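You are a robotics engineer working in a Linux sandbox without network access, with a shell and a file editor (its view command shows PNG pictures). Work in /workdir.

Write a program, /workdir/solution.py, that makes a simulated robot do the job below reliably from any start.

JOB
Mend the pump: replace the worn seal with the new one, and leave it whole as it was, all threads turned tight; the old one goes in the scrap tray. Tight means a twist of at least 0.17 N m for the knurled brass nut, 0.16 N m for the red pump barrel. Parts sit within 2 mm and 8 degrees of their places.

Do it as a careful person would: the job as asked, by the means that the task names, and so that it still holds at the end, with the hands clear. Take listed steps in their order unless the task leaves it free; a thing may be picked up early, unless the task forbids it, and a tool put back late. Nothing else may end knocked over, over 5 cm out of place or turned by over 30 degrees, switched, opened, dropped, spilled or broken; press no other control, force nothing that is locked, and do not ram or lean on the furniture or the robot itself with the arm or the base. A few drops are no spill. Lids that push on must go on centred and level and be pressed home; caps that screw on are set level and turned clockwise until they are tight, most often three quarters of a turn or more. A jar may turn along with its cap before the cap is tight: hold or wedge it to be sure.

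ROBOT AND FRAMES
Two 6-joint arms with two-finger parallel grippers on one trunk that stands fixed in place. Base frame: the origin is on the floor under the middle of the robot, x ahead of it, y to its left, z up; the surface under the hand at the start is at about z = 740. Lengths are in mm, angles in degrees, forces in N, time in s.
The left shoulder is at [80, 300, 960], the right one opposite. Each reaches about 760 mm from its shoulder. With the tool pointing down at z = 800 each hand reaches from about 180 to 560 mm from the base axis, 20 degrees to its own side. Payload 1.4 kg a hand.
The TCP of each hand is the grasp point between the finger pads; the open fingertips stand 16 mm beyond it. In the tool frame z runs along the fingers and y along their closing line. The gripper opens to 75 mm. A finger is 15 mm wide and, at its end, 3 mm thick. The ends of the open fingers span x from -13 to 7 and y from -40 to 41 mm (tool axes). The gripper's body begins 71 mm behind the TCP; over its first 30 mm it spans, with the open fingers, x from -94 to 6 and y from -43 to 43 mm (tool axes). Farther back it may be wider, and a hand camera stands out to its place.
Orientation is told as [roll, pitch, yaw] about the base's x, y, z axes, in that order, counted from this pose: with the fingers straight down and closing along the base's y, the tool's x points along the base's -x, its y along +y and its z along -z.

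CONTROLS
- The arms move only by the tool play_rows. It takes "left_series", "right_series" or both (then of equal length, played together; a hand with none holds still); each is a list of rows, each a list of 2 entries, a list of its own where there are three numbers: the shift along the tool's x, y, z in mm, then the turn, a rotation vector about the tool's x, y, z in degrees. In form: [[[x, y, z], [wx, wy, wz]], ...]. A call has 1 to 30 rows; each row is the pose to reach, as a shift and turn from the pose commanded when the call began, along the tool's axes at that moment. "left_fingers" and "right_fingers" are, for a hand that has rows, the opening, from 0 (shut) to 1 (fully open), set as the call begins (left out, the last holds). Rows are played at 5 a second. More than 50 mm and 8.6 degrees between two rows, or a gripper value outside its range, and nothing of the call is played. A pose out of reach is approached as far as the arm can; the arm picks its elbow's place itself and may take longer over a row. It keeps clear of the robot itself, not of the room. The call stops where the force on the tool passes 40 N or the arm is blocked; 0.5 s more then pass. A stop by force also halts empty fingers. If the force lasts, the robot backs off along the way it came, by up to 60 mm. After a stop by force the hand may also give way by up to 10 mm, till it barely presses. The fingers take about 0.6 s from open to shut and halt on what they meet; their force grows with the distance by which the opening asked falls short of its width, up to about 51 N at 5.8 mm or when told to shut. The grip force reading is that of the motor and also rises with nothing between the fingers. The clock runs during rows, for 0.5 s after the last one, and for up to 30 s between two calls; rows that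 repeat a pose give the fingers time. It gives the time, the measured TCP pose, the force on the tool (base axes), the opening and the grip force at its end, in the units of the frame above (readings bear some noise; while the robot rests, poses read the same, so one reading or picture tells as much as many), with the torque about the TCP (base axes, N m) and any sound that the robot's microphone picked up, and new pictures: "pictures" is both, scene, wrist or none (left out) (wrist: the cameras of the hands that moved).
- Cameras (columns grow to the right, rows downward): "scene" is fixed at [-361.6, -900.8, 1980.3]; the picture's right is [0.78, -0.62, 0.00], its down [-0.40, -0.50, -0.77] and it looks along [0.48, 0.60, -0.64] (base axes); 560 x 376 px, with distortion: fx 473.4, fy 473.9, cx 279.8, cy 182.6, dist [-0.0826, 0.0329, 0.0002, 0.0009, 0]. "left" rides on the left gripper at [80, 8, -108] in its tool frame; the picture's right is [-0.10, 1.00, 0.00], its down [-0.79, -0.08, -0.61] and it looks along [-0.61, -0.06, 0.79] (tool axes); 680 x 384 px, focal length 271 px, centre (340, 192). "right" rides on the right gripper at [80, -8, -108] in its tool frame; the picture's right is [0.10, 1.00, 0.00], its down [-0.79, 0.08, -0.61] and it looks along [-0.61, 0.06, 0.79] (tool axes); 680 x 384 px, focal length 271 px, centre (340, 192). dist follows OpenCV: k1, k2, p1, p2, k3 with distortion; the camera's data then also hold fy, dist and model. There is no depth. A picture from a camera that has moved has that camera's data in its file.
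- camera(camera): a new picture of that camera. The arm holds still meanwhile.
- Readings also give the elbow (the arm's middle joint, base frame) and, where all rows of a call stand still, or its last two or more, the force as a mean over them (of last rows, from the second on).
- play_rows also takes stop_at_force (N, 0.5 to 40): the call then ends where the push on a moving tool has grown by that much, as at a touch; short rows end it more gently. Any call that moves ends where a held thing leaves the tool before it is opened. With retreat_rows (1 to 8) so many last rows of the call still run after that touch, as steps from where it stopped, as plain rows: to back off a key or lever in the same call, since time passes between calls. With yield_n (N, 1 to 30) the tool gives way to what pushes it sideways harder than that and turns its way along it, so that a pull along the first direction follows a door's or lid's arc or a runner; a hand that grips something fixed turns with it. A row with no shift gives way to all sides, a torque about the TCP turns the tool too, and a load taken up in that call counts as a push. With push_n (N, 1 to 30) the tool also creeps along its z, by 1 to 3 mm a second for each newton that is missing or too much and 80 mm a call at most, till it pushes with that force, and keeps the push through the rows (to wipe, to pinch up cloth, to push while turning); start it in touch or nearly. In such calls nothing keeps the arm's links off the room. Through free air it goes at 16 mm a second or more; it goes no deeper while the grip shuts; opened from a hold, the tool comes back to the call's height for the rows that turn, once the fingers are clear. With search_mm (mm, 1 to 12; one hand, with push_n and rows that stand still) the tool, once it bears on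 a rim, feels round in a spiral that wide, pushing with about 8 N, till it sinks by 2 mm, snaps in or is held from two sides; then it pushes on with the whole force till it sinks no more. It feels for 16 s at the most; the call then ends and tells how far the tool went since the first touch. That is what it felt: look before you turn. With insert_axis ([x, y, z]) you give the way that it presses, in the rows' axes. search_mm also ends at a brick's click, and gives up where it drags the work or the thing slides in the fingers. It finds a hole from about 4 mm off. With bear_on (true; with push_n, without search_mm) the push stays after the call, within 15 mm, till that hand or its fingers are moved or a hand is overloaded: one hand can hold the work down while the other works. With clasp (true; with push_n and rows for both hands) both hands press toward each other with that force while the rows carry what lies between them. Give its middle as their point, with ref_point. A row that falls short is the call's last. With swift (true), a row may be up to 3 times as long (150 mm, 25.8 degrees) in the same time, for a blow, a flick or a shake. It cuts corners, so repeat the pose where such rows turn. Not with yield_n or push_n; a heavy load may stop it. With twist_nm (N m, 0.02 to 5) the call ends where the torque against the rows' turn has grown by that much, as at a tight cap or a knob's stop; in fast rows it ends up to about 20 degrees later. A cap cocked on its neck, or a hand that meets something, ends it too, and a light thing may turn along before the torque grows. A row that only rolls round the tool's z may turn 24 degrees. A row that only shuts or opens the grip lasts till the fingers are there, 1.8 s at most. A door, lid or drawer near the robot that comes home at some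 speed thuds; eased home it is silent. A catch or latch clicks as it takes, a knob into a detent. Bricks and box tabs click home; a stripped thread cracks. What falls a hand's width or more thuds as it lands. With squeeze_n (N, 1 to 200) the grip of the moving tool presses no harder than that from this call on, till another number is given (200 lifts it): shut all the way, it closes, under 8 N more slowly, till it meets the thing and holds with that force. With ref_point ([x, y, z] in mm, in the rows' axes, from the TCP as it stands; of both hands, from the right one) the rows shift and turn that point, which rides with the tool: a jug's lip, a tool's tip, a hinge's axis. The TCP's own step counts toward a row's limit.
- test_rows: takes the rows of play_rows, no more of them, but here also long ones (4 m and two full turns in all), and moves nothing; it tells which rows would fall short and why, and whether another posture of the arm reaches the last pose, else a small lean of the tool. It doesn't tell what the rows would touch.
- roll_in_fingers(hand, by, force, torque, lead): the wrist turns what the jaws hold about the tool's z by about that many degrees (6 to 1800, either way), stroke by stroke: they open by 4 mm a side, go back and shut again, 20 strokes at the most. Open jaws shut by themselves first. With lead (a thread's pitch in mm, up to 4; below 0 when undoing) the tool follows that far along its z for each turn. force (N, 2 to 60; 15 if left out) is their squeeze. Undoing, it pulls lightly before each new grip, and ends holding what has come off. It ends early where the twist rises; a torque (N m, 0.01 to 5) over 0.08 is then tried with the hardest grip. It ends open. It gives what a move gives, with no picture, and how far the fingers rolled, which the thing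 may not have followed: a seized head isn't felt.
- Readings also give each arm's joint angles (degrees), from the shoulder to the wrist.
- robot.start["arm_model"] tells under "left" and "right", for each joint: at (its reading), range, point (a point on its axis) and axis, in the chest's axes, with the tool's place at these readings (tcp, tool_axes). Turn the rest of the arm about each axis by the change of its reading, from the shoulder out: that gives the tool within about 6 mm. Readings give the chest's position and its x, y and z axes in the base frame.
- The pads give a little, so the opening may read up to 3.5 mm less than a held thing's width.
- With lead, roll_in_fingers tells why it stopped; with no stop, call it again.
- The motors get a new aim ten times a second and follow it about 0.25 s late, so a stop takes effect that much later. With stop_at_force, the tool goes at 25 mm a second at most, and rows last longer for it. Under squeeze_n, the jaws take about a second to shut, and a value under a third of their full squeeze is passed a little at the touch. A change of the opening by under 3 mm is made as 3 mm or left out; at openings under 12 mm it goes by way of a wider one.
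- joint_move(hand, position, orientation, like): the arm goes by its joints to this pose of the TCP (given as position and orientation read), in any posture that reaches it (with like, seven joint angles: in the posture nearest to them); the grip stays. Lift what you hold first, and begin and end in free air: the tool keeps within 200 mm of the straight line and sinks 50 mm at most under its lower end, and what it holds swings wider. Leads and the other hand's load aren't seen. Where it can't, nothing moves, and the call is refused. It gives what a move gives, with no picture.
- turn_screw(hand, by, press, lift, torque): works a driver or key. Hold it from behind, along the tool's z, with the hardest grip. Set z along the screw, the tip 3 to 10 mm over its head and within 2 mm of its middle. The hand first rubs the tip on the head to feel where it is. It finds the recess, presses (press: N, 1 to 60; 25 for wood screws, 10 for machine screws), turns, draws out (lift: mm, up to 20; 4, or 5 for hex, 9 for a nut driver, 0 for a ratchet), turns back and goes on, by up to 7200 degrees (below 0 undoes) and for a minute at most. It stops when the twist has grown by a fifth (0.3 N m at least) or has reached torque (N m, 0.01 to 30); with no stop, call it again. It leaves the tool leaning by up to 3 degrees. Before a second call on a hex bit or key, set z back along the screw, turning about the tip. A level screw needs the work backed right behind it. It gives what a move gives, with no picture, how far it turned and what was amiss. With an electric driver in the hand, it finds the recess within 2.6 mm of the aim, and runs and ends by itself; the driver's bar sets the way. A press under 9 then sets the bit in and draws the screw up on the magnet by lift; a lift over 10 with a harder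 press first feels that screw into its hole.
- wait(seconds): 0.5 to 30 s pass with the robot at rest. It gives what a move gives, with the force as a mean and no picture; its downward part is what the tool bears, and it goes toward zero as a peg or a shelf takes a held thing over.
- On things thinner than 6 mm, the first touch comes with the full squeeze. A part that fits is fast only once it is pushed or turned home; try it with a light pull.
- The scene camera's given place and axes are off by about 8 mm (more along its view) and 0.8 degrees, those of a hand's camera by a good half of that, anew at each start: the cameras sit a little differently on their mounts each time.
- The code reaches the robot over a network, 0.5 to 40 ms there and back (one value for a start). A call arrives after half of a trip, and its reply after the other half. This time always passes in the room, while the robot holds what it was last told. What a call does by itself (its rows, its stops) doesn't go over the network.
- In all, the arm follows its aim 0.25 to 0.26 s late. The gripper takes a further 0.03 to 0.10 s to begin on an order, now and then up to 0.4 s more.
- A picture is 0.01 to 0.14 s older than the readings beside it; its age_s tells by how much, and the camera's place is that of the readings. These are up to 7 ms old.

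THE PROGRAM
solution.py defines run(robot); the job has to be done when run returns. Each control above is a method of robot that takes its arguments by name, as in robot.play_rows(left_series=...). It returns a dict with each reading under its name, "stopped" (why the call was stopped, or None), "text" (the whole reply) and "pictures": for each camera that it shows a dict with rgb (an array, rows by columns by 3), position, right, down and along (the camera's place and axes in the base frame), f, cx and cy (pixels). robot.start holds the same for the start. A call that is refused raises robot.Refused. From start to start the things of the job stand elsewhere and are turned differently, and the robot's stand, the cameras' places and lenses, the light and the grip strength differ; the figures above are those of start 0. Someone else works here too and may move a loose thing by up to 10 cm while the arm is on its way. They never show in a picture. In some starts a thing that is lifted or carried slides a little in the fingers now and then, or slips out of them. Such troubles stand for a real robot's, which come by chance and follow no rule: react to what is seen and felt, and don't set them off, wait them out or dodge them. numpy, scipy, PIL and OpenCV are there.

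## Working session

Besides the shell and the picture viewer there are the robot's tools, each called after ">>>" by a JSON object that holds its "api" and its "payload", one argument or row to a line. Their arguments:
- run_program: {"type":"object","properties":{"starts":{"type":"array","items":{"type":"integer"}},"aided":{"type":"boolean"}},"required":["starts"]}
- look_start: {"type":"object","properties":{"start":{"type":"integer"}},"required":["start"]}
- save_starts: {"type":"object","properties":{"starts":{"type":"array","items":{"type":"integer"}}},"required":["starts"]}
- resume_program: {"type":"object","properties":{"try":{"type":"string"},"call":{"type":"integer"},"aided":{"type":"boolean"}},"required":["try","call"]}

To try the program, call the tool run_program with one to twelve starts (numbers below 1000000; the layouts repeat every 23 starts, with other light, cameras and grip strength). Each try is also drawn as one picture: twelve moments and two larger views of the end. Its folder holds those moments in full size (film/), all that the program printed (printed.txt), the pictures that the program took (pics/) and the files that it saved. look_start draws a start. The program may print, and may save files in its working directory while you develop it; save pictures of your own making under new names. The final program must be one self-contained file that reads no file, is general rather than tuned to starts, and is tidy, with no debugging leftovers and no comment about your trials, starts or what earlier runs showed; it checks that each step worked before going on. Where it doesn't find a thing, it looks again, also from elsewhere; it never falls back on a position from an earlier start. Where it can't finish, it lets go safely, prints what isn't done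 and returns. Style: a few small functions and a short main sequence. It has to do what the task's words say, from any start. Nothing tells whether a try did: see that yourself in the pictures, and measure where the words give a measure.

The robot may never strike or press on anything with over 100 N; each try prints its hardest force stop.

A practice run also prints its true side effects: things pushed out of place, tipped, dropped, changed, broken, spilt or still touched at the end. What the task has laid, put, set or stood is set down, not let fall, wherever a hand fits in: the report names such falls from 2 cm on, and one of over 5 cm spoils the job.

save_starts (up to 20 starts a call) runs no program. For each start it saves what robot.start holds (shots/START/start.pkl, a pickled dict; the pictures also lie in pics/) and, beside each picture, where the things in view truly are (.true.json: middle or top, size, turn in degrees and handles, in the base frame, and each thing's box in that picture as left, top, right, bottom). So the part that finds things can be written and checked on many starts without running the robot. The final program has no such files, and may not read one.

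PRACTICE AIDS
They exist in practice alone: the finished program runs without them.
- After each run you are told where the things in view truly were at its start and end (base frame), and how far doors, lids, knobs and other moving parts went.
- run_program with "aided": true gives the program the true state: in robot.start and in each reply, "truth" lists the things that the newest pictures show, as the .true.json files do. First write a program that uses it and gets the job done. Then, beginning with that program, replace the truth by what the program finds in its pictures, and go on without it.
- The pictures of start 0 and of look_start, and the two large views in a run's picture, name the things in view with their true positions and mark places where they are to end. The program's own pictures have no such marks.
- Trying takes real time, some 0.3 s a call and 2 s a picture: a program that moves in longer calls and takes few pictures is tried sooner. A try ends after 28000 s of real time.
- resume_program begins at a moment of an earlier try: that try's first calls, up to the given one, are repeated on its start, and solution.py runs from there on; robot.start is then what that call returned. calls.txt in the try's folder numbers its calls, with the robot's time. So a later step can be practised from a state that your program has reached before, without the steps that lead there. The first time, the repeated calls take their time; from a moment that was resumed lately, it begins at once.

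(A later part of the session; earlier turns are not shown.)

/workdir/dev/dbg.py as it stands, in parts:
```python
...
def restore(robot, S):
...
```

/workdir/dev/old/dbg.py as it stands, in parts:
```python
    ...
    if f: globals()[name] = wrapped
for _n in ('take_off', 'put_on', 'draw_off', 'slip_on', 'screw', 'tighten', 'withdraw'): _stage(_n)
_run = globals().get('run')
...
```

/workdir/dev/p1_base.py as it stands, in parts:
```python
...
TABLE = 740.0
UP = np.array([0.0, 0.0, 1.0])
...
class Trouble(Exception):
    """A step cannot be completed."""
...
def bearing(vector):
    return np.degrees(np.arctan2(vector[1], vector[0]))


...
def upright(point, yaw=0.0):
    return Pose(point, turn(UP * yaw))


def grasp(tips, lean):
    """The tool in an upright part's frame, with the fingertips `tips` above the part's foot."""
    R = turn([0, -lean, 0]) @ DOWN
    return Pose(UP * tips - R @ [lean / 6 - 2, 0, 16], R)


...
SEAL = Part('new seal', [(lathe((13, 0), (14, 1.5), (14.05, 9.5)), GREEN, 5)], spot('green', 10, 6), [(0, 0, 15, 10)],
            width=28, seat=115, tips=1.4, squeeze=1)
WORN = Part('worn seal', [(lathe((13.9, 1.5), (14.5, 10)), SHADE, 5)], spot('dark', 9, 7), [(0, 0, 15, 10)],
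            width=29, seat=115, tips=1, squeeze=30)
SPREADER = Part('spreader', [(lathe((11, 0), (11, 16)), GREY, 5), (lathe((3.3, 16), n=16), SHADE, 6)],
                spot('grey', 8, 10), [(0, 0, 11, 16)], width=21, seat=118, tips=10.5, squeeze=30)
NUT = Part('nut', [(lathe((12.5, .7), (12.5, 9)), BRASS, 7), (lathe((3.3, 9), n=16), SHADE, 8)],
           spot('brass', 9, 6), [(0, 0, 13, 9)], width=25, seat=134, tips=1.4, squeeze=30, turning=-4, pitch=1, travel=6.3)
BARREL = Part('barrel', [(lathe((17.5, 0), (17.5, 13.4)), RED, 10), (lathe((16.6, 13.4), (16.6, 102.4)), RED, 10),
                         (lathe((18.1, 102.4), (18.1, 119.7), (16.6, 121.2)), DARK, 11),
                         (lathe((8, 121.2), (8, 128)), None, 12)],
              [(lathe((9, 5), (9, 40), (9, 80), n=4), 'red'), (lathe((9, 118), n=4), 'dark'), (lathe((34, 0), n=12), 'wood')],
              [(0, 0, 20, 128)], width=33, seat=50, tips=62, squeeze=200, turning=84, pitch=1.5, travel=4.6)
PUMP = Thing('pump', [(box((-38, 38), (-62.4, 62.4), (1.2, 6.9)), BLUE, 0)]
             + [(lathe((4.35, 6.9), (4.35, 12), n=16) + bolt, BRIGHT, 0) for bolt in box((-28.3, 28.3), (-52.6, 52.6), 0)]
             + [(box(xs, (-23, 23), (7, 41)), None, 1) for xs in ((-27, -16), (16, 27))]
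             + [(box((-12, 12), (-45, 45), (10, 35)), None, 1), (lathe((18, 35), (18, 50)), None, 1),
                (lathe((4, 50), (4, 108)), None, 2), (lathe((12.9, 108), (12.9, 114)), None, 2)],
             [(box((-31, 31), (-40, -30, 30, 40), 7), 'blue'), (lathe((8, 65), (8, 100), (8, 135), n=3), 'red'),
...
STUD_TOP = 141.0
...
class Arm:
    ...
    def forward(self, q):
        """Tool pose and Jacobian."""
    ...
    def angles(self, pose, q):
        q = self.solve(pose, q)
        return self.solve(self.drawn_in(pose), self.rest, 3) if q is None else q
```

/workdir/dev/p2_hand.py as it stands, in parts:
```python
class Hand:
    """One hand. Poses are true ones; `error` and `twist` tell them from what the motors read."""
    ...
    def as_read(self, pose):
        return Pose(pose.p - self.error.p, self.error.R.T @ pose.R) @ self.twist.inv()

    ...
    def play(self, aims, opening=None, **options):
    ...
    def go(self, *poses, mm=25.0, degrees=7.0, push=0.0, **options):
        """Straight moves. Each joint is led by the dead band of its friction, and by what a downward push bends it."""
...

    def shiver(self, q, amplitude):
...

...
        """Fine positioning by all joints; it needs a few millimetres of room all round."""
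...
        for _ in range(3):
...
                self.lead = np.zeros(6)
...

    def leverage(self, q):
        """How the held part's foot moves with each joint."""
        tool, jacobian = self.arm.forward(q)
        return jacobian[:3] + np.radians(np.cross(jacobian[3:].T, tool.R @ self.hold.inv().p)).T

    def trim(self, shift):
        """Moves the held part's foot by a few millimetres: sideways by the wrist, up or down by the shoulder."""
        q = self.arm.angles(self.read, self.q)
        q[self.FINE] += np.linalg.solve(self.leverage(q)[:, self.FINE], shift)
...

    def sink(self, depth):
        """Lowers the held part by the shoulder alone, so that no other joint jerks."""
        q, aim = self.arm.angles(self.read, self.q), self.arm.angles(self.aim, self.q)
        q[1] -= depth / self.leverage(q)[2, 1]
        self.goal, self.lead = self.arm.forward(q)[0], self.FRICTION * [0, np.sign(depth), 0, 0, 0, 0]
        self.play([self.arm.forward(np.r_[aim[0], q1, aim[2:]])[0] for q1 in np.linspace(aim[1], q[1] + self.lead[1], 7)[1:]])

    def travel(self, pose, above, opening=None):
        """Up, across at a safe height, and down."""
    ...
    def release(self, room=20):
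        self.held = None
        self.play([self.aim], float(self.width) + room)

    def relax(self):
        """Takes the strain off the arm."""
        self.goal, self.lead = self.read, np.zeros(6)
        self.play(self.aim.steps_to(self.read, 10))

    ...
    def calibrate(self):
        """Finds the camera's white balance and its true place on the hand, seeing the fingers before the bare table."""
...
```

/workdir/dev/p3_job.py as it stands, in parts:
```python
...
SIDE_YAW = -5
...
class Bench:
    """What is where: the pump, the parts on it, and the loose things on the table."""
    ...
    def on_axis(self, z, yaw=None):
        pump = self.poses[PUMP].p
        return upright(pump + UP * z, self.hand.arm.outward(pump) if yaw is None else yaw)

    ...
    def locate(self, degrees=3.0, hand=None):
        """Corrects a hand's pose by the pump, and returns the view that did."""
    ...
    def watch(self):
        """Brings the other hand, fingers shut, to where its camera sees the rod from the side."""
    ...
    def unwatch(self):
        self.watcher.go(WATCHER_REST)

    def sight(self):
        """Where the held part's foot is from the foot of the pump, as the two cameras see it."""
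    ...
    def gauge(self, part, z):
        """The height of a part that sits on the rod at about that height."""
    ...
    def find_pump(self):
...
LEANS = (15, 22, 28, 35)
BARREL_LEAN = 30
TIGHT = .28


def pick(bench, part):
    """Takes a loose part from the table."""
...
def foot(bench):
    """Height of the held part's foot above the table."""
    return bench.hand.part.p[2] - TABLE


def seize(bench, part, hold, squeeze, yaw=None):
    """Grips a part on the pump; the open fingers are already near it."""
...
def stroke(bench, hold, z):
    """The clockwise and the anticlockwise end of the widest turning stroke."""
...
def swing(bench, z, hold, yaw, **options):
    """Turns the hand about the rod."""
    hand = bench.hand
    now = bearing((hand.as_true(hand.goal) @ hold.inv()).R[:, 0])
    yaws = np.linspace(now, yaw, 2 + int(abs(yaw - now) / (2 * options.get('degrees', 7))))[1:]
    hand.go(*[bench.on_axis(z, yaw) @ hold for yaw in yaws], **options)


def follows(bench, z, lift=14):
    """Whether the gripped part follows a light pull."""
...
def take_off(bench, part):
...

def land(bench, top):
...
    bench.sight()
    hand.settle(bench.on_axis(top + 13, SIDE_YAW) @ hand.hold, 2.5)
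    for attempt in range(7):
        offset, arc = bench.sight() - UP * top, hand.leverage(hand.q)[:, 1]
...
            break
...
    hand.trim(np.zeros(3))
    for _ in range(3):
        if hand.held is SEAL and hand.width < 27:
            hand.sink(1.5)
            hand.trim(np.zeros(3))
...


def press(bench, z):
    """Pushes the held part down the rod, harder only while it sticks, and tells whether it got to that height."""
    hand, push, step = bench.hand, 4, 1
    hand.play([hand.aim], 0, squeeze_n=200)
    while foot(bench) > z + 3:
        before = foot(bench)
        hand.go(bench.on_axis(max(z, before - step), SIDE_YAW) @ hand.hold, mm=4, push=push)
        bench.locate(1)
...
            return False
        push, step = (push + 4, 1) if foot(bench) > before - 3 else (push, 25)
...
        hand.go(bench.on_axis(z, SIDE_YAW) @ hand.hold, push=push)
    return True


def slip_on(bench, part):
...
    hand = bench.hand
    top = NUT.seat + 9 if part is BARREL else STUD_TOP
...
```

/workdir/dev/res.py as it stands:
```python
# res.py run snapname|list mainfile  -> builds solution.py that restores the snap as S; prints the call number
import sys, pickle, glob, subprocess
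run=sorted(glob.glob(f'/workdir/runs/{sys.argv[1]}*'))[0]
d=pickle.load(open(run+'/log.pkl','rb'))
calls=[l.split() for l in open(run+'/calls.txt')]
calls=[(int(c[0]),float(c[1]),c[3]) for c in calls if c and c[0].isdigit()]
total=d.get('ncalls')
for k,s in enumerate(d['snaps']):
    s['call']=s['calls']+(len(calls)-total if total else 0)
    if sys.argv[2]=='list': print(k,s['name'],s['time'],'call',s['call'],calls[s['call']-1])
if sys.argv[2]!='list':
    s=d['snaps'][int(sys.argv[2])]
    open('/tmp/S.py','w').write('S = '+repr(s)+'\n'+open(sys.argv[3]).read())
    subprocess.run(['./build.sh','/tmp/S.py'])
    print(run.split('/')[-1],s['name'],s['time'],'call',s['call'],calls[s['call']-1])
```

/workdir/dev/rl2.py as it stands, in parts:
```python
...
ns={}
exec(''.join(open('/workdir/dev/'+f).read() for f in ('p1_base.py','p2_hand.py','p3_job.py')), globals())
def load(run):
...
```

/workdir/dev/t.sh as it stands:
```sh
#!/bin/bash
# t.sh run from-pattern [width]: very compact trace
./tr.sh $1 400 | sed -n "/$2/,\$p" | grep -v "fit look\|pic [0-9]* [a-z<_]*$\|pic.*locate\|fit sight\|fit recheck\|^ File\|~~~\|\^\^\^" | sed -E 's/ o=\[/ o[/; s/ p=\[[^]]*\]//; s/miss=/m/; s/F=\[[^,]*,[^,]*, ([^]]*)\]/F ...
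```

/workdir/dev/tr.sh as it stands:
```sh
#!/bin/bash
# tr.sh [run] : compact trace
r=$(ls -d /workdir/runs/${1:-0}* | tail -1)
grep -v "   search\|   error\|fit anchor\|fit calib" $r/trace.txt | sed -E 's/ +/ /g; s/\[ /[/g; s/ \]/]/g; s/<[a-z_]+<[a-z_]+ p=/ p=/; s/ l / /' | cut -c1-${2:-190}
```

```bash
cd /workdir/dev; grep -B2 "STOPPED" ../runs/030*/trace.txt | cut -c1-200; grep CURVE ../runs/030*/trace.txt | sed 's/np.float64//g; s/[()]//g; s/, / /g'; ./t.sh 0 "SNAP nut on" 135 | grep -v " r go\|release\|^left\|^right" | head -70
```

```text
 973.1 l go<swing                 p=[477.2 107.6 886.8] o=[  0.1 -15.6 -34.4] miss=[0. 0. 0.] F=[0.6, -0.8, -0.9] Tz=-0.04 w=22.2 g=58.2 part=[480.4 105.5 135.3]
       ! stopped in row 30 (left hand): the torque grew by the amount asked; the commanded pose is now the measured one
STOPPED 13
CURVE [0 -0.1 -0.04 1 0.1 -0.23 2 0.9 -0.18 3 2.2 -0.2 4 3.3 -0.16 5 4.4 -0.14 6 5.6 -0.14 7 6.5 -0.09 8 7.6 -0.1 9 8.8 -0.1 10 9.9 -0.08 11 10.9 -0.08 12 11.9 -0.12 13 12.4 -0.13 14 13.7 -0.13 13 13.2 0.05 12 12.5 0.15 11 11.5 0.11 10 10.3 0.06 9 9.6 0.1 8 8.6 0.08 7 7.6 0.13 6 6.8 0.11 5 5.8 0.12 4 4.9 0.14 3 4.1 0.16 2 3.1 0.16 1 2.1 0.19 0 1.2 0.2 -1 0.3 0.21 -2 -0.5 0.22 -3 -1.3 0.28 -4 -2.4 0.23 -5 -3.0 0.28 -6 -3.9 0.33 -7 -4.8 0.33 -8 -6.1 0.32 -9 -6.7 0.36 -10 -7.7 0.37 -11 -8.6 0.39]
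==== SNAP nut on 1051.6
1052.4 go o[-0.1 -14.3 -34.2] m[1.4 0.1 5.2] Fz=-3.0 Tz=-0.08 w=46.0 g=0.0
1056.5 go o[0. -29.9 13.3] m[1.9 -1. 1.2] Fz=2.2 Tz=-0.12 w=53.0 g=0.0
1058.0 go<pick o[-0.1 -29.7 12.9] m[2.4 1.2 1.1] Fz=2.7 Tz=-0.09 w=53.0 g=0.0
1061.2 shiver o[0. -30.2 12.8] m[0.8 0.5 -0.9] Fz=-0.7 Tz=-0.01 w=53.0 g=0.1
1062.4 pick o[-0.1 -30.1 12.9] m[1.3 0.2 -0.7] Fz=0.5 Tz=0.05 w=33.9 g=34.2
1063.7 grip<pick o[-0.1 -30.1 12.9] m[1.3 0.5 -0.7] Fz=0.0 Tz=0.0 w=33.9 g=57.0
1065.2 go<pick o[0.1 -29.3 13.] m[3.9 1.2 3.7] Fz=-6.2 Tz=0.04 w=33.9 g=57.0 part=[391.9 369.8 45.1]
 pic 17 pick hold [34.07 0. 69.66] [0. -30.06 0.] part [391.88 369.8 45.15] T 390, 368, 849.0 t1
==== SNAP slip_on barrel 1065.2
1066.9 go o[0.1 -29.3 13.] m[2.7 1.5 4.3] Fz=-4.5 Tz=0.01 w=33.9 g=56.9 part=[393.1 369.5 153.6]
1070.4 go o[0. -29.2 -4.8] m[2.9 -1. 3.3] Fz=-3.0 Tz=-0.08 w=33.9 g=57.0 part=[474.8 107.3 157.7]
 SIGHT [-3.57 1.81 155.73] tilt [-0.26 0.27] T 474, 107, 961.0 t1
1077.6 shiver o[-0.2 -28.5 -4.9] m[1.5 -1.1 3.1] Fz=-1.4 Tz=0.0 w=33.9 g=56.0 part=[476.3 107.5 152.9]
1080.8 shiver o[-0.2 -29.1 -4.8] m[0.4 0.6 0.7] Fz=-1.7 Tz=0.01 w=33.9 g=56.9 part=[478.2 105.7 155.3]
 SIGHT [-0.38 -1.46 155.04] tilt [0.45 -0.37] T 476, 103, 961.0 t1
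1084.1 shiver o[1.1 -27.4 -4.7] m[0.9 -0.4 3.7] Fz=-0.3 Tz=0.01 w=33.9 g=56.5 part=[477.3 106.5 143.2]
 SIGHT [-1.72 -0.28 143.41] tilt [0.92 1.06] T 477, 103, 949.0 t2
1087.5 shiver o[0.9 -27.9 -5.3] m[1.6 -0.5 -0.] Fz=0.4 Tz=-0.03 w=33.9 g=56.9 part=[476.9 106.7 143.4]
 SIGHT [-2.06 1.2 143.72] tilt [1.29 1.14] T 476, 104, 949.0 t3
1090.9 shiver o[0.8 -27.8 -5.2] m[2. -0.4 0.4] Fz=-0.5 Tz=-0.02 w=33.9 g=57.1 part=[476.4 106.6 143.3]
 SIGHT [-1.86 0.43 143.14] tilt [1.15 0.89] T 476, 104, 948.0 t3
1094.2 shiver o[0.8 -27.9 -5.5] m[1.7 -0.5 0.5] Fz=-0.7 Tz=-0.03 w=33.9 g=56.8 part=[476.6 106.7 142.6]
 SIGHT [-2.1 0.67 142.51] tilt [1.14 0.89] T 476, 104, 948.0 t3
1097.6 shiver o[0.9 -27.9 -5.5] m[1.4 -0.5 -0.] Fz=1.0 Tz=-0.03 w=33.9 g=56.5 part=[476.9 106.8 142.5]
 SIGHT [-1.95 0.74 142.34] tilt [1.19 0.78] T 476, 104, 948.0 t3
1101.0 shiver o[0.8 -27.8 -5.5] m[1.7 -0.8 1.] Fz=1.0 Tz=-0.03 w=33.9 g=56.5 part=[476.4 107.1 141.3]
 SIGHT [-1.93 0.33 141.33] tilt [1.02 0.35] T 476, 104, 947.0 t2
1104.4 shiver o[0.8 -28.1 -5.7] m[0.6 -0.7 0.3] Fz=1.3 Tz=0.01 w=33.5 g=56.2 part=[477.7 107. 141.]
1106.1 sink o[1. -27.9 -5.7] m[0.3 -0.2 1.5] Fz=-1.0 Tz=0.04 w=33.5 g=56.6 part=[477.1 107.3 139.2]
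1109.3 shiver o[0.9 -27.9 -5.6] m[0.4 0.6 -0.] Fz=-1.5 Tz=-0.01 w=33.5 g=56.8 part=[476.7 106.6 139.2]
 SIGHT [-2.27 0.27 139.12] tilt [1.01 0.97] T 476, 104, 945.0 t2
1110.2 relax<slip_on o[0.8 -27.9 -5.5] m[0.2 0.2 0.] Fz=-0.7 Tz=0.0 w=33.5 g=56.7 part=[476.3 106.2 139.1]
1111.0 slip_on o[0.8 -27.9 -5.5] m[0.2 0.2 0.] Fz=-0.5 Tz=-0.02 w=33.5 g=56.5 part=[476.3 106.2 139.1]
1112.5 go<slip_on o[0. -27.8 -5.] m[1.7 -0.7 4.7] Fz=1.0 Tz=-0.02 w=33.5 g=56.7 part=[475.6 107.3 160.2]
 SIGHT [-3.27 0.77 159.68] tilt [0.43 0.77] T 475, 105, 965.0 t2
1115.9 shiver o[-0.4 -28.5 -4.8] m[0.9 0.6 -0.9] Fz=-1.0 Tz=0.07 w=33.5 g=56.4 part=[477.9 105.3 156.9]
 SIGHT [-1.02 -0.98 157.72] tilt [-0.12 0.19] T 476, 104, 963.0 t1
1119.3 shiver o[0.6 -26.7 -4.9] m[2.8 -0.6 4.3] Fz=-1.0 Tz=-0.04 w=33.5 g=56.6 part=[475. 107. 142.6]
 SIGHT [-3.4 1.06 142.56] tilt [0.64 1.39] T 476, 105, 948.0 t3
1122.6 shiver o[0.2 -27. -4.9] m[2.2 -0.4 -0.2] Fz=0.4 Tz=0.01 w=33.5 g=56.9 part=[475.9 106.7 142.8]
 SIGHT [-2.65 0.69 142.76] tilt [0.62 1.47] T 476, 105, 948.0 t3
1126.0 shiver o[0.5 -27.3 -5.2] m[1.5 -0.8 0.4] Fz=0.0 Tz=0.02 w=33.5 g=56.2 part=[476.9 107.1 142.4]
 SIGHT [-1.86 0.88 142.42] tilt [0.6 1.11] T 477, 105, 947.0 t2
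1129.4 shiver o[0.3 -27. -4.6] m[1.8 -0.4 1.2] Fz=0.6 Tz=-0.01 w=33.5 g=56.3 part=[476.4 106.6 141.2]
 SIGHT [-1.69 0.41 140.77] tilt [0.22 0.7] T 477, 105, 946.0 t2
1132.7 shiver o[0.4 -27.1 -4.8] m[1.1 -0.1 0.8] Fz=-1.2 Tz=0.0 w=33.5 g=56.1 part=[477. 106.6 140.]
 SIGHT [-2.01 0.83 140.4] tilt [0.51 1.18] T 477, 105, 945.0 t2
1136.1 shiver o[0.2 -27.1 -4.4] m[0.9 -1.2 0.9] Fz=-0.1 Tz=0.02 w=33.5 g=56.2 part=[477. 107.4 139.5]
 SIGHT [-1.95 0.48 139.62] tilt [0.4 1.21] T 476, 105, 945.0 t2
1139.4 shiver o[0.5 -27.1 -4.4] m[1.3 -0.1 0.8] Fz=0.6 Tz=0.03 w=33.5 g=56.5 part=[476.6 106.8 138.8]
1141.2 sink o[0.4 -27.1 -4.3] m[-0.1 -0.1 1.2] Fz=0.3 Tz=-0.05 w=33.5 g=56.5 part=[476.7 106.8 139.]
1144.3 shiver o[0.4 -27. -4.3] m[0.6 0.3 0.4] Fz=-0.7 Tz=0.02 w=33.5 g=56.8 part=[476. 106.5 138.6]
 SIGHT [-1.87 0.65 138.15] tilt [0.25 0.66] T 476, 105, 944.0 t2
1145.3 relax<slip_on o[0.3 -27. -4.3] m[0.3 0.2 -0.1] Fz=-0.6 Tz=-0.01 w=33.5 g=56.2 part=[476.6 106.6 138.2]
1146.0 slip_on o[0.3 -27. -4.3] m[0.3 0.2 -0.1] Fz=-0.6 Tz=-0.05 w=33.5 g=56.5 part=[476.6 106.6 138.2]
1147.6 go<slip_on o[0.4 -26.8 -5.1] m[2.3 -0.6 4.1] Fz=-5.6 Tz=0.04 w=33.5 g=56.3 part=[475.3 107.3 160.8]
 SIGHT [-3.2 1.78 160.51] tilt [0.49 0.95] T 475, 106, 966.0 t2
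1150.9 shiver o[0.3 -27.7 -5.3] m[-0.1 -0.5 1.] Fz=-0.2 Tz=0.0 w=33.5 g=56.2 part=[478.7 106.9 155.]
 SIGHT [-0.62 0.38 155.33] tilt [0.06 0.13] T 477, 105, 961.0 t1
1154.3 shiver o[0.4 -26.2 -5.] m[1.5 -0. 3.] Fz=-0.8 Tz=0.01 w=33.5 g=55.5 part=[476.8 106. 143.9]
 SIGHT [-1.26 -0.22 140.94] tilt [0.48 0.77] T 477, 104, 947.0 t2
1157.7 shiver o[0.6 -26.3 -5.4] m[1.1 -0.1 0.3] Fz=1.3 Tz=-0.01 w=33.5 g=54.9 part=[477. 106.5 140.6]
 SIGHT [-1.65 0.65 140.76] tilt [0.71 0.77] T 477, 104, 946.0 t2
1161.0 shiver o[0.5 -26.4 -5.5] m[0.7 -0.8 0.4] Fz=-0.1 Tz=0.0 w=33.5 g=55.0 part=[477.4 107.1 140.4]
 SIGHT [-1.39 0.56 140.58] tilt [0.65 0.64] T 477, 104, 946.0 t2
1164.4 shiver o[0.6 -26.3 -5.4] m[1.2 -0.7 0.1] Fz=0.7 Tz=0.0 w=33.5 g=54.9 part=[476.8 107.1 140.5]
 SIGHT [-2.26 0.53 140.93] tilt [0.63 0.99] T 476, 104, 946.0 t2
1167.8 shiver o[0.6 -26.1 -5.] m[1.9 -0.2 0.5] Fz=0.6 Tz=-0.01 w=33.5 g=55.6 part=[476.1 106.6 140.4]
 SIGHT [-2.13 0.88 140.18] tilt [0.65 0.77] T 476, 105, 945.0 t2
```

```bash
cd /workdir/dev; python - <<'E'
s=open('p2_hand.py').read()
a=s.index("    def shiver(self"); b=s.index("    def leverage(")
s=s[:a]+'''    def shiver(self, q, amplitude):
        """Comes to the joint angles with a fading shiver, which frees joints from their friction, and learns their sag."""
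        self.goal, shaken = self.arm.forward(q)[0], amplitude != 0
        middle = q + self.lead + self.sag * shaken
        self.play([self.arm.forward(middle + amplitude * (1 - k / 12) * (-1) ** k)[0] for k in range(13)])
        self.sag = np.clip(self.sag + .6 * shaken * (q - self.arm.angles(self.read, self.q)), -.7, .7)

    def settle(self, pose, within):
        """Fine positioning by all joints; it needs a few millimetres of room all round."""
        pose = self.as_read(pose)
        for _ in range(3):
            if norm(pose.p - self.read.p) > within:
                self.lead = np.zeros(6)
                self.shiver(self.arm.angles(pose, self.q), self.SHIVER)

'''+s[b:]
s=s.replace('''        self.goal, self.lead = self.arm.forward(q)[0], self.FRICTION * [0, -np.sign(shift[2]), 0, 0, 0, 0]
        self.shiver(q + self.lead, self.SHIVER * [0, 0, 0, 1, 1, 0])''','''        self.lead = self.FRICTION * [0, -np.sign(shift[2]), 0, 0, 0, 0]
        self.shiver(q, self.SHIVER * [0, 0, 0, 1, 1, 0])''')
open('p2_hand.py','w').write(s)

s=open('p3_job.py').read()
a=s.index("def land("); 
s=s[:a]+'''def land(bench, top):
    """Sets the held part down on what reaches up to that height, and tells whether it sits centred there."""
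    hand, room = bench.hand, 1.0 * (bench.hand.held is BARREL)
    bench.sight()
    hand.settle(bench.on_axis(top + 13, SIDE_YAW) @ hand.hold, 2.5)
    for attempt in range(7):
        offset, arc = bench.sight() - UP * top, hand.leverage(hand.q)[:, 1]
        high = offset[2] > 6
        shift = arc * (4 if high else offset[2]) / arc[2] - offset
        if not high and norm(shift[:2]) < .4 + room + .1 * attempt:
            break
        hand.trim(shift * [1, 1, high])
    hand.sink(max(1, offset[2] + 2))
    hand.trim(np.zeros(3))
    for _ in range(3):
        if hand.held is SEAL and hand.width < 27:
            hand.sink(1.5)
            hand.trim(np.zeros(3))
    return norm(bench.sight()[:2]) < 1.5 + 1.5 * room and (hand.held is not SEAL or hand.width >= 27)


def press(bench, z):
    """Pushes the held part down the rod, harder only while it sticks, and tells whether it got to that height."""
    hand, push, step = bench.hand, 4, 1
    hand.play([hand.aim], 0, squeeze_n=200)
    while foot(bench) > z + 3:
        before = foot(bench)
        hand.go(bench.on_axis(max(z, before - step), SIDE_YAW) @ hand.hold, mm=4, push=push)
        bench.locate(1)
        if push > 30 or norm((hand.part.p - bench.poses[PUMP].p)[:2]) > 4.5:
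            return False
        push, step = (push + 4, 1) if foot(bench) > before - 3 else (push, 25)
    for push in (push + 2, push / 2 + 1, 3):
        hand.go(bench.on_axis(z, SIDE_YAW) @ hand.hold, push=push)
    return True


def slip_on(bench, part):
    """Slides the held part down the rod, to its seat or to the start of its thread."""
    hand = bench.hand
    top = NUT.seat + 9 if part is BARREL else STUD_TOP
    bench.travel(bench.on_axis(top + 18, SIDE_YAW) @ hand.hold)
    bench.watch()
    for _ in range(4):
        if land(bench, top) and press(bench, part.seat + part.travel):
            return
        hand.relax()
        hand.play([hand.aim], 0, squeeze_n=part.squeeze)
        hand.go(bench.on_axis(top + 22, SIDE_YAW) @ hand.hold, mm=6)
    raise Trouble(f'the {part.name} does not go on')


def tighten(bench, z, idle):
    """Turns on in small steps while the twist rises, and tells whether it has come to TIGHT."""
    hand = bench.hand
    yaw = bearing(hand.part.R[:, 0])
    for step in range(1, 16):
        hand.go(bench.on_axis(z, yaw - 2.5 * step) @ hand.hold)
        hand.play([hand.aim] * 4)
        twist = hand.torque[2] - idle
        if twist > TIGHT or twist < .06 and step > 2:
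            break
    return twist > TIGHT


def screw_on(bench, part):
    """Starts the thread of the held part, runs it down stroke by stroke and turns it tight."""
    hand, z = bench.hand, part.seat + part.travel
    bench.unwatch()
    swing(bench, z, hand.hold, stroke(bench, hand.hold, z)[0], push=4, twist_nm=.3)
    if follows(bench, z):
        raise Trouble(f'the thread of the {part.name} does not take')
    hold, idle = grasp(part.turning, bench.lean), []
    first, last = stroke(bench, hold, z)
    advance = part.pitch * (last - first) / 360
    for done in np.arange(advance, 2 * part.travel, advance):
        z = bench.mounted[part] = part.seat + max(0, part.travel - done)
        hand.release(24)
        swing(bench, z, hold, last)
        seize(bench, part, hold, 200, last)
        swing(bench, z, hold, first, twist_nm=.25)
        if not hand.stopped:
            idle.append(hand.torque[2])
        elif tighten(bench, z, np.median(idle or [.12])):
            return hand.relax()
    raise Trouble(f'the {part.name} does not come tight')


def put_on(bench, part):
    hand = bench.hand
    pick(bench, part)
    slip_on(bench, part)
    if part.pitch:
        screw_on(bench, part)
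    hold, yaw = hand.hold, bearing(hand.part.R[:, 0])
    hand.release(20)
    hand.go(bench.on_axis(part.seat + 45, yaw) @ hold, mm=10)
    bench.mounted[part] = part.seat
    bench.travel(bench.on_axis(205 if part is BARREL else 165, SIDE_YAW) @ grasp(0, 22))
    bench.watch()
    bench.gauge(part, part.seat)
    bench.unwatch()


def prepare(robot):
    hand, watcher = Hand(robot, 'left'), Hand(robot, 'right')
    for each, side in ((watcher, -1), (hand, 1)):
        for x, y in ((290, 320), (270, 260), (270, 380)):
            each.go(upright((x, y * side, TABLE)) @ grasp(130, -6), opening=75)
            if each.calibrate():
                break
    bench = Bench(hand, watcher)
    bench.unwatch()
    bench.find_pump()
    return bench


def run(robot):
    bench = prepare(robot)
    for part in (BARREL, NUT, SPREADER, WORN):
        take_off(bench, part)
    for part in (SEAL, SPREADER, NUT, BARREL):
        put_on(bench, part)
'''
s=s.replace("BARREL_LEAN = 30\n","BARREL_LEAN = 30\nTIGHT = .28\n")
open('p3_job.py','w').write(s)
E
sed -i "s/for _n in ('take_off', 'put_on', 'draw_off', 'slip_on', 'screw', 'tighten', 'withdraw')/for _n in ('take_off', 'put_on', 'draw_off', 'slip_on', 'screw_on', 'withdraw')/" dbg.py
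cat > e23.py <<'E'
def main(robot):
    bench = restore(robot, S); hand = bench.hand; part = NUT
    press(bench, part.seat + part.travel)
    screw_on(bench, part)
    hold, yaw = hand.hold, bearing(hand.part.R[:, 0])
    hand.release(20)
    hand.go(bench.on_axis(part.seat + 45, yaw) @ hold, mm=10)
    bench.mounted[part] = part.seat
    bench.travel(bench.on_axis(165, SIDE_YAW) @ grasp(0, 22))
    bench.watch(); bench.gauge(part, part.seat); bench.unwatch()
    put_on(bench, BARREL)
E
python res.py 028 -1 e23.py
```

```text
028_start1 nut on tip 732.1 call 461 (461, 732.1, 'play_rows')
```

>>> {"api": "resume_program", "payload": {
  "try": "028_start1",
  "call": 461,
  "aided": true
}}

```text
start 1: the program ran to its end; ended at 1085 s after 200 calls; force stops 0; side effects: pp barrel is still touched; picture: runs/031_start1/film.png
truly, at the start (base frame, mm): new seal middle [538.0, 7.0, 745.0], turned -40.0 degrees; red pump barrel middle [477.0, 105.0, 854.0], turned -90.0 degrees; scrap top [358.0, -49.0, 744.0], turned 162.0 degrees; brush wheel middle [437.0, -290.0, 756.0], turned -75.0 degrees; front orange clip middle [432.0, -433.0, 776.0], turned to 80.0 degrees (shut 0.0, open 80.0); brush wheel middle [517.0, -300.0, 756.0], turned -84.0 degrees; paddle wheel middle [512.0, -235.0, 756.0], turned -100.0 degrees; black handle middle [470.0, -180.0, 751.0], turned -86.0 degrees; blue cleaner tub middle [461.0, -425.0, 764.0], turned -90.0 degrees; back orange clip middle [512.0, -433.0, 776.0], turned to 80.0 degrees (shut 0.0, open 80.0); yellow sponge middle [437.0, -550.0, 767.0], turned -76.0 degrees; scrap tray middle [358.0, -49.0, 751.0], turned 162.0 degrees; leaflet middle [726.0, -425.0, 873.0], turned -90.0 degrees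; clear cleaner lid middle [517.0, -615.0, 758.0], turned -87.0 degrees; leaflet middle [739.0, 32.0, 873.0], turned -96.0 degrees
truly, at the end (base frame, mm): new seal middle [477.0, 105.0, 860.0], turned -27.0 degrees; white spreader middle [477.0, 105.0, 866.0], turned -72.0 degrees; knurled brass nut middle [477.0, 105.0, 878.0], turned -66.0 degrees; red pump barrel middle [467.0, 108.0, 977.0], turned 42.0 degrees; black handle middle [470.0, -180.0, 751.0], turned -86.0 degrees; paddle wheel middle [512.0, -235.0, 756.0], turned -100.0 degrees; scrap tray middle [358.0, -49.0, 751.0], turned 162.0 degrees; leaflet middle [739.0, 32.0, 873.0], turned -96.0 degrees; brush wheel middle [517.0, -300.0, 756.0], turned -84.0 degrees; brush wheel middle [437.0, -290.0, 756.0], turned -75.0 degrees; blue cleaner tub middle [461.0, -425.0, 764.0], turned -90.0 degrees; leaflet middle [726.0, -425.0, 873.0], turned -90.0 degrees
truly, parts that move: front orange clip turns from 0 (shut) to 80 (open) degrees: 80 at the start, 80 to 80 on the way, 80 at the end; back orange clip turns from 0 (shut) to 80 (open) degrees: 80 at the start, 80 to 80 on the way, 80 at the end
                                        ~^^^^^^^^^^^^^^^^
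  File "solution.py", line 904, in slip_on
    raise Trouble(f'the {part.name} does not go on')
<run_path>.Trouble: the barrel does not go on

real 369 cpu 8 pics 66 last slip_on barrel
```

```bash
cd /workdir/dev; ./t.sh 0 "torque grew" 125 | grep -v " r go\|release\|^left\|^right\|shiver\|go<tighten\|grip\|pick\|w=[45]" | head -70
```

```text
 ! stopped in row 14 (left hand): the torque grew by the amount asked; the commanded pose is now the measured one
 942.3 go o[0. -15. -40.6] m[-1.2 0.4 -0.1] Fz=1.4 Tz=0.31 w=22.2 g=57.8 part=[480.1 105.8 134.5]
 943.6 tighten<screw_on o[0. -15. -40.7] m[-1.2 0.4 -0.1] Fz=1.5 Tz=0.28 w=22.2 g=58.0 part=[480. 105.8 134.5]
 944.4 go o[0.1 -15.1 -42.2] m[-1. 0.6 0.] Fz=2.2 Tz=0.37 w=22.2 g=58.2 part=[480. 105.6 134.4]
 945.7 tighten<screw_on o[0.1 -15.1 -42.3] m[-1. 0.5 0.] Fz=2.8 Tz=0.33 w=22.2 g=57.6 part=[480. 105.7 134.4]
 946.5 go o[0.1 -15.2 -44.6] m[-1. 0.6 0.] Fz=3.2 Tz=0.44 w=22.2 g=58.1 part=[480. 105.5 134.4]
 947.8 tighten<screw_on o[0.1 -15.2 -44.7] m[-1. 0.5 0.] Fz=2.2 Tz=0.4 w=22.2 g=58.2 part=[480. 105.6 134.4]
 948.5 relax<screw_on o[0.1 -15.1 -44.5] m[-0.1 0. 0.1] Fz=1.3 Tz=-0.03 w=22.2 g=58.0 part=[480.1 105.7 134.3]
 fit gauge 0.78 d [0.15 0.08 0.05] [0. 0. -0.]
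 fit gauge 0.78 d [0.15 0.08 -3.95] [0. 0. -0.]
 fit gauge 0.43 d [-0.18 0.61 -1.08] [-0. -0. -0.]
 fit gauge 0.23 d [0.14 -0.13 -0.43] [-0. 0. 0.]
 fit gauge 0.18 d [0.13 -0.47 -1.52] [0. 0. -0.]
 GAUGE nut 134.05 T 477, 105, 878.0 t0
==== SNAP put_on barrel 962.0
 981.5 go o[-0.1 -29.1 13.] m[5.3 2.1 4.3] Fz=-4.5 Tz=0.0 w=33.5 g=56.4 part=[388.6 370. 44.4]
==== SNAP slip_on barrel 981.5
 983.1 go o[-0.1 -29. 13.] m[4.5 1.7 4.9] Fz=-4.5 Tz=0.04 w=33.5 g=56.7 part=[389.3 370.4 153.]
 986.7 go o[-0.4 -29.4 -4.5] m[2.3 -1.1 3.3] Fz=-4.4 Tz=-0.13 w=33.5 g=56.3 part=[475.4 106.8 157.7]
 SIGHT [-1.25 0.96 155.24] tilt [0.79 -0.86] T 475, 105, 961.0 t1
 SIGHT [-1.41 -0.35 153.88] tilt [-0.09 0.73] T 477, 105, 960.0 t2
 SIGHT [-0.56 0.27 143.81] tilt [0.42 1.7] T 479, 104, 949.0 t3
1002.5 sink o[-0.4 -27. -5.] m[0.3 0.7 2.3] Fz=-1.9 Tz=0.0 w=33.5 g=57.3 part=[477.3 106. 138.7]
 SIGHT [-2.49 0.14 137.73] tilt [0.53 2.81] T 478, 104, 943.0 t3
1006.6 press o[-0.5 -26.7 -4.4] m[0.6 -0.3 1.1] Fz=-1.6 Tz=0.0 w=33.5 g=56.7 part=[476.3 106.3 137.7]
1007.4 go o[-1. -27.9 -4.4] m[1.6 0.8 12.5] Fz=0.2 Tz=-0.01 w=33.5 g=56.8 part=[475. 105.4 124.1]
1010.1 go o[-1.4 -30.8 -4.1] m[0.9 0.5 -22.2] Fz=15.6 Tz=0.01 w=33.5 g=56.8 part=[479.6 104.9 118.3]
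1011.8 relax o[-1.6 -29.8 -4.7] m[-0.5 -0.3 -1.9] Fz=-1.3 Tz=-0.04 w=33.5 g=57.1 part=[485.1 105.3 122.2]
1012.5 slip_on<put_on o[-1.6 -29.8 -4.7] m[-0.5 -0.3 -2.] Fz=-0.9 Tz=-0.03 w=33.5 g=57.0 part=[485.1 105.3 122.3]
1014.7 go o[-0.8 -28.3 -4.4] m[0.8 -2.4 7.3] Fz=-4.7 Tz=-0.07 w=33.5 g=56.2 part=[476.3 108.7 157.6]
 SIGHT [-10.62 3.76 158.02] tilt [0.44 0.08] T 467, 108, 964.0 t1
 SIGHT [-1.38 -3.1 157.71] tilt [0.52 -0.56] T 476, 102, 963.0 t1
 SIGHT [-1.67 -0.48 143.39] tilt [1.06 1.43] T 477, 103, 949.0 t3
 SIGHT [1.31 -0.53 143.98] tilt [1.11 0.58] T 479, 103, 949.0 t2
1026.9 sink o[0.6 -28.3 -4.7] m[-0. 0.1 2.3] Fz=-0.9 Tz=-0.02 w=33.5 g=56.4 part=[479.3 106. 138.6]
 SIGHT [0.49 -0.26 138.57] tilt [1.26 1.69] T 480, 103, 944.0 t3
1031.1 press o[0.4 -28.2 -4.1] m[-0.2 0. -0.1] Fz=-0.4 Tz=-0.01 w=33.5 g=56.3 part=[479.2 105.9 138.6]
1031.8 go o[-0.5 -28.3 -4.3] m[1.4 0.2 13.5] Fz=1.4 Tz=0.1 w=33.5 g=56.1 part=[475. 106.7 124.]
1034.5 go o[-1.7 -31.4 -3.9] m[1.1 0.8 -22.] Fz=14.9 Tz=0.04 w=33.5 g=56.4 part=[479.5 104.3 116.6]
1036.2 relax o[-2.1 -31.3 -3.6] m[-0.7 -0.6 -1.6] Fz=-0.7 Tz=-0.11 w=33.5 g=56.3 part=[486.9 104.2 114.]
1037.0 slip_on<put_on o[-2.1 -31.3 -3.6] m[-0.8 -0.6 -1.7] Fz=-0.7 Tz=-0.05 w=33.5 g=56.3 part=[487. 104.2 114.1]
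1039.3 go o[-0.9 -29.2 -4.3] m[1.5 -2.2 4.9] Fz=-3.9 Tz=0.01 w=33.5 g=56.4 part=[476.3 108.5 160.]
 SIGHT [-11.3 4.24 167.78] tilt [0.68 -0.34] T 466, 109, 974.0 t2
 SIGHT [0.14 -0.36 157.45] tilt [0.33 0.1] T 478, 105, 964.0 t2
 SIGHT [-0.71 -0.44 145.31] tilt [0.39 1.61] T 479, 104, 951.0 t3
1051.2 sink o[-0.4 -27.2 -4.8] m[0.9 -0.4 1.] Fz=1.9 Tz=-0.06 w=33.5 g=56.1 part=[476.4 106.4 140.]
 SIGHT [-1.81 0.23 139.9] tilt [0.69 2.4] T 478, 104, 945.0 t4
1055.4 press o[-0.3 -27.2 -4.4] m[-0.2 -0.2 0.3] Fz=-0.6 Tz=0.0 w=33.5 g=56.1 part=[476.9 106.6 139.7]
1056.1 go o[-0.5 -28. -4.4] m[0.1 -0.3 13.8] Fz=2.0 Tz=0.06 w=33.5 g=55.9 part=[476.3 107. 124.7]
1058.9 go o[-1.7 -31.2 -3.8] m[0.6 0.1 -21.2] Fz=13.8 Tz=0.0 w=33.5 g=56.4 part=[480. 104.9 116.9]
1060.6 relax o[-2. -31.3 -3.5] m[-0.7 -0.3 -1.8] Fz=0.4 Tz=-0.06 w=33.5 g=55.8 part=[486. 104.6 116.1]
1061.4 slip_on<put_on o[-2. -31.3 -3.5] m[-0.7 -0.3 -1.9] Fz=0.2 Tz=-0.03 w=33.5 g=55.9 part=[486. 104.6 116.2]
1063.7 go o[-0.9 -29.2 -4.5] m[2.1 -1.8 1.9] Fz=-5.8 Tz=-0.04 w=33.5 g=55.8 part=[475.8 108. 163.1]
 SIGHT [-10.12 4.71 169.07] tilt [0.8 0.19] T 468, 109, 976.0 t2
 SIGHT [-2.83 -1.8 156.51] tilt [0.37 0.47] T 475, 104, 963.0 t2
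 SIGHT [-1.11 0.59 144.04] tilt [0.56 1.99] T 478, 104, 950.0 t3
1072.5 sink o[0. -28.3 -4.3] m[0.1 -0.1 1.] Fz=-1.6 Tz=0.01 w=33.5 g=55.7 part=[476.9 107.3 140.]
 SIGHT [-1.78 0.03 140.12] tilt [0.6 1.99] T 478, 104, 945.0 t3
1076.6 press o[-0.2 -28.3 -4.3] m[0.1 0.1 0.4] Fz=-0.7 Tz=0.0 w=33.5 g=56.2 part=[477. 106.2 140.1]
1077.4 go o[-0.3 -28.5 -4.4] m[1.1 0.4 14.1] Fz=1.6 Tz=0.07 w=33.5 g=55.9 part=[475.2 106.4 124.9]
1080.1 go o[-1.4 -31.7 -3.8] m[0.7 0.6 -21.6] Fz=15.9 Tz=0.15 w=33.5 g=56.2 part=[479.9 104.7 116.4]
1081.8 relax o[-2.1 -31.9 -3.3] m[-0.4 -0.7 -2.1] Fz=-0.7 Tz=-0.09 w=33.5 g=55.8 part=[485.7 104.5 115.5]
1082.5 slip_on<put_on o[-2.1 -31.9 -3.3] m[-0.4 -0.7 -1.9] Fz=-0.3 Tz=-0.07 w=33.5 g=56.2 part=[485.7 104.5 115.3]
1084.9 go o[-0.8 -29.8 -4.3] m[1.6 -1.3 1.7] Fz=-3.1 Tz=-0.05 w=33.5 g=55.5 part=[476.4 107.4 163.2]
Traceback (most recent call last):
```

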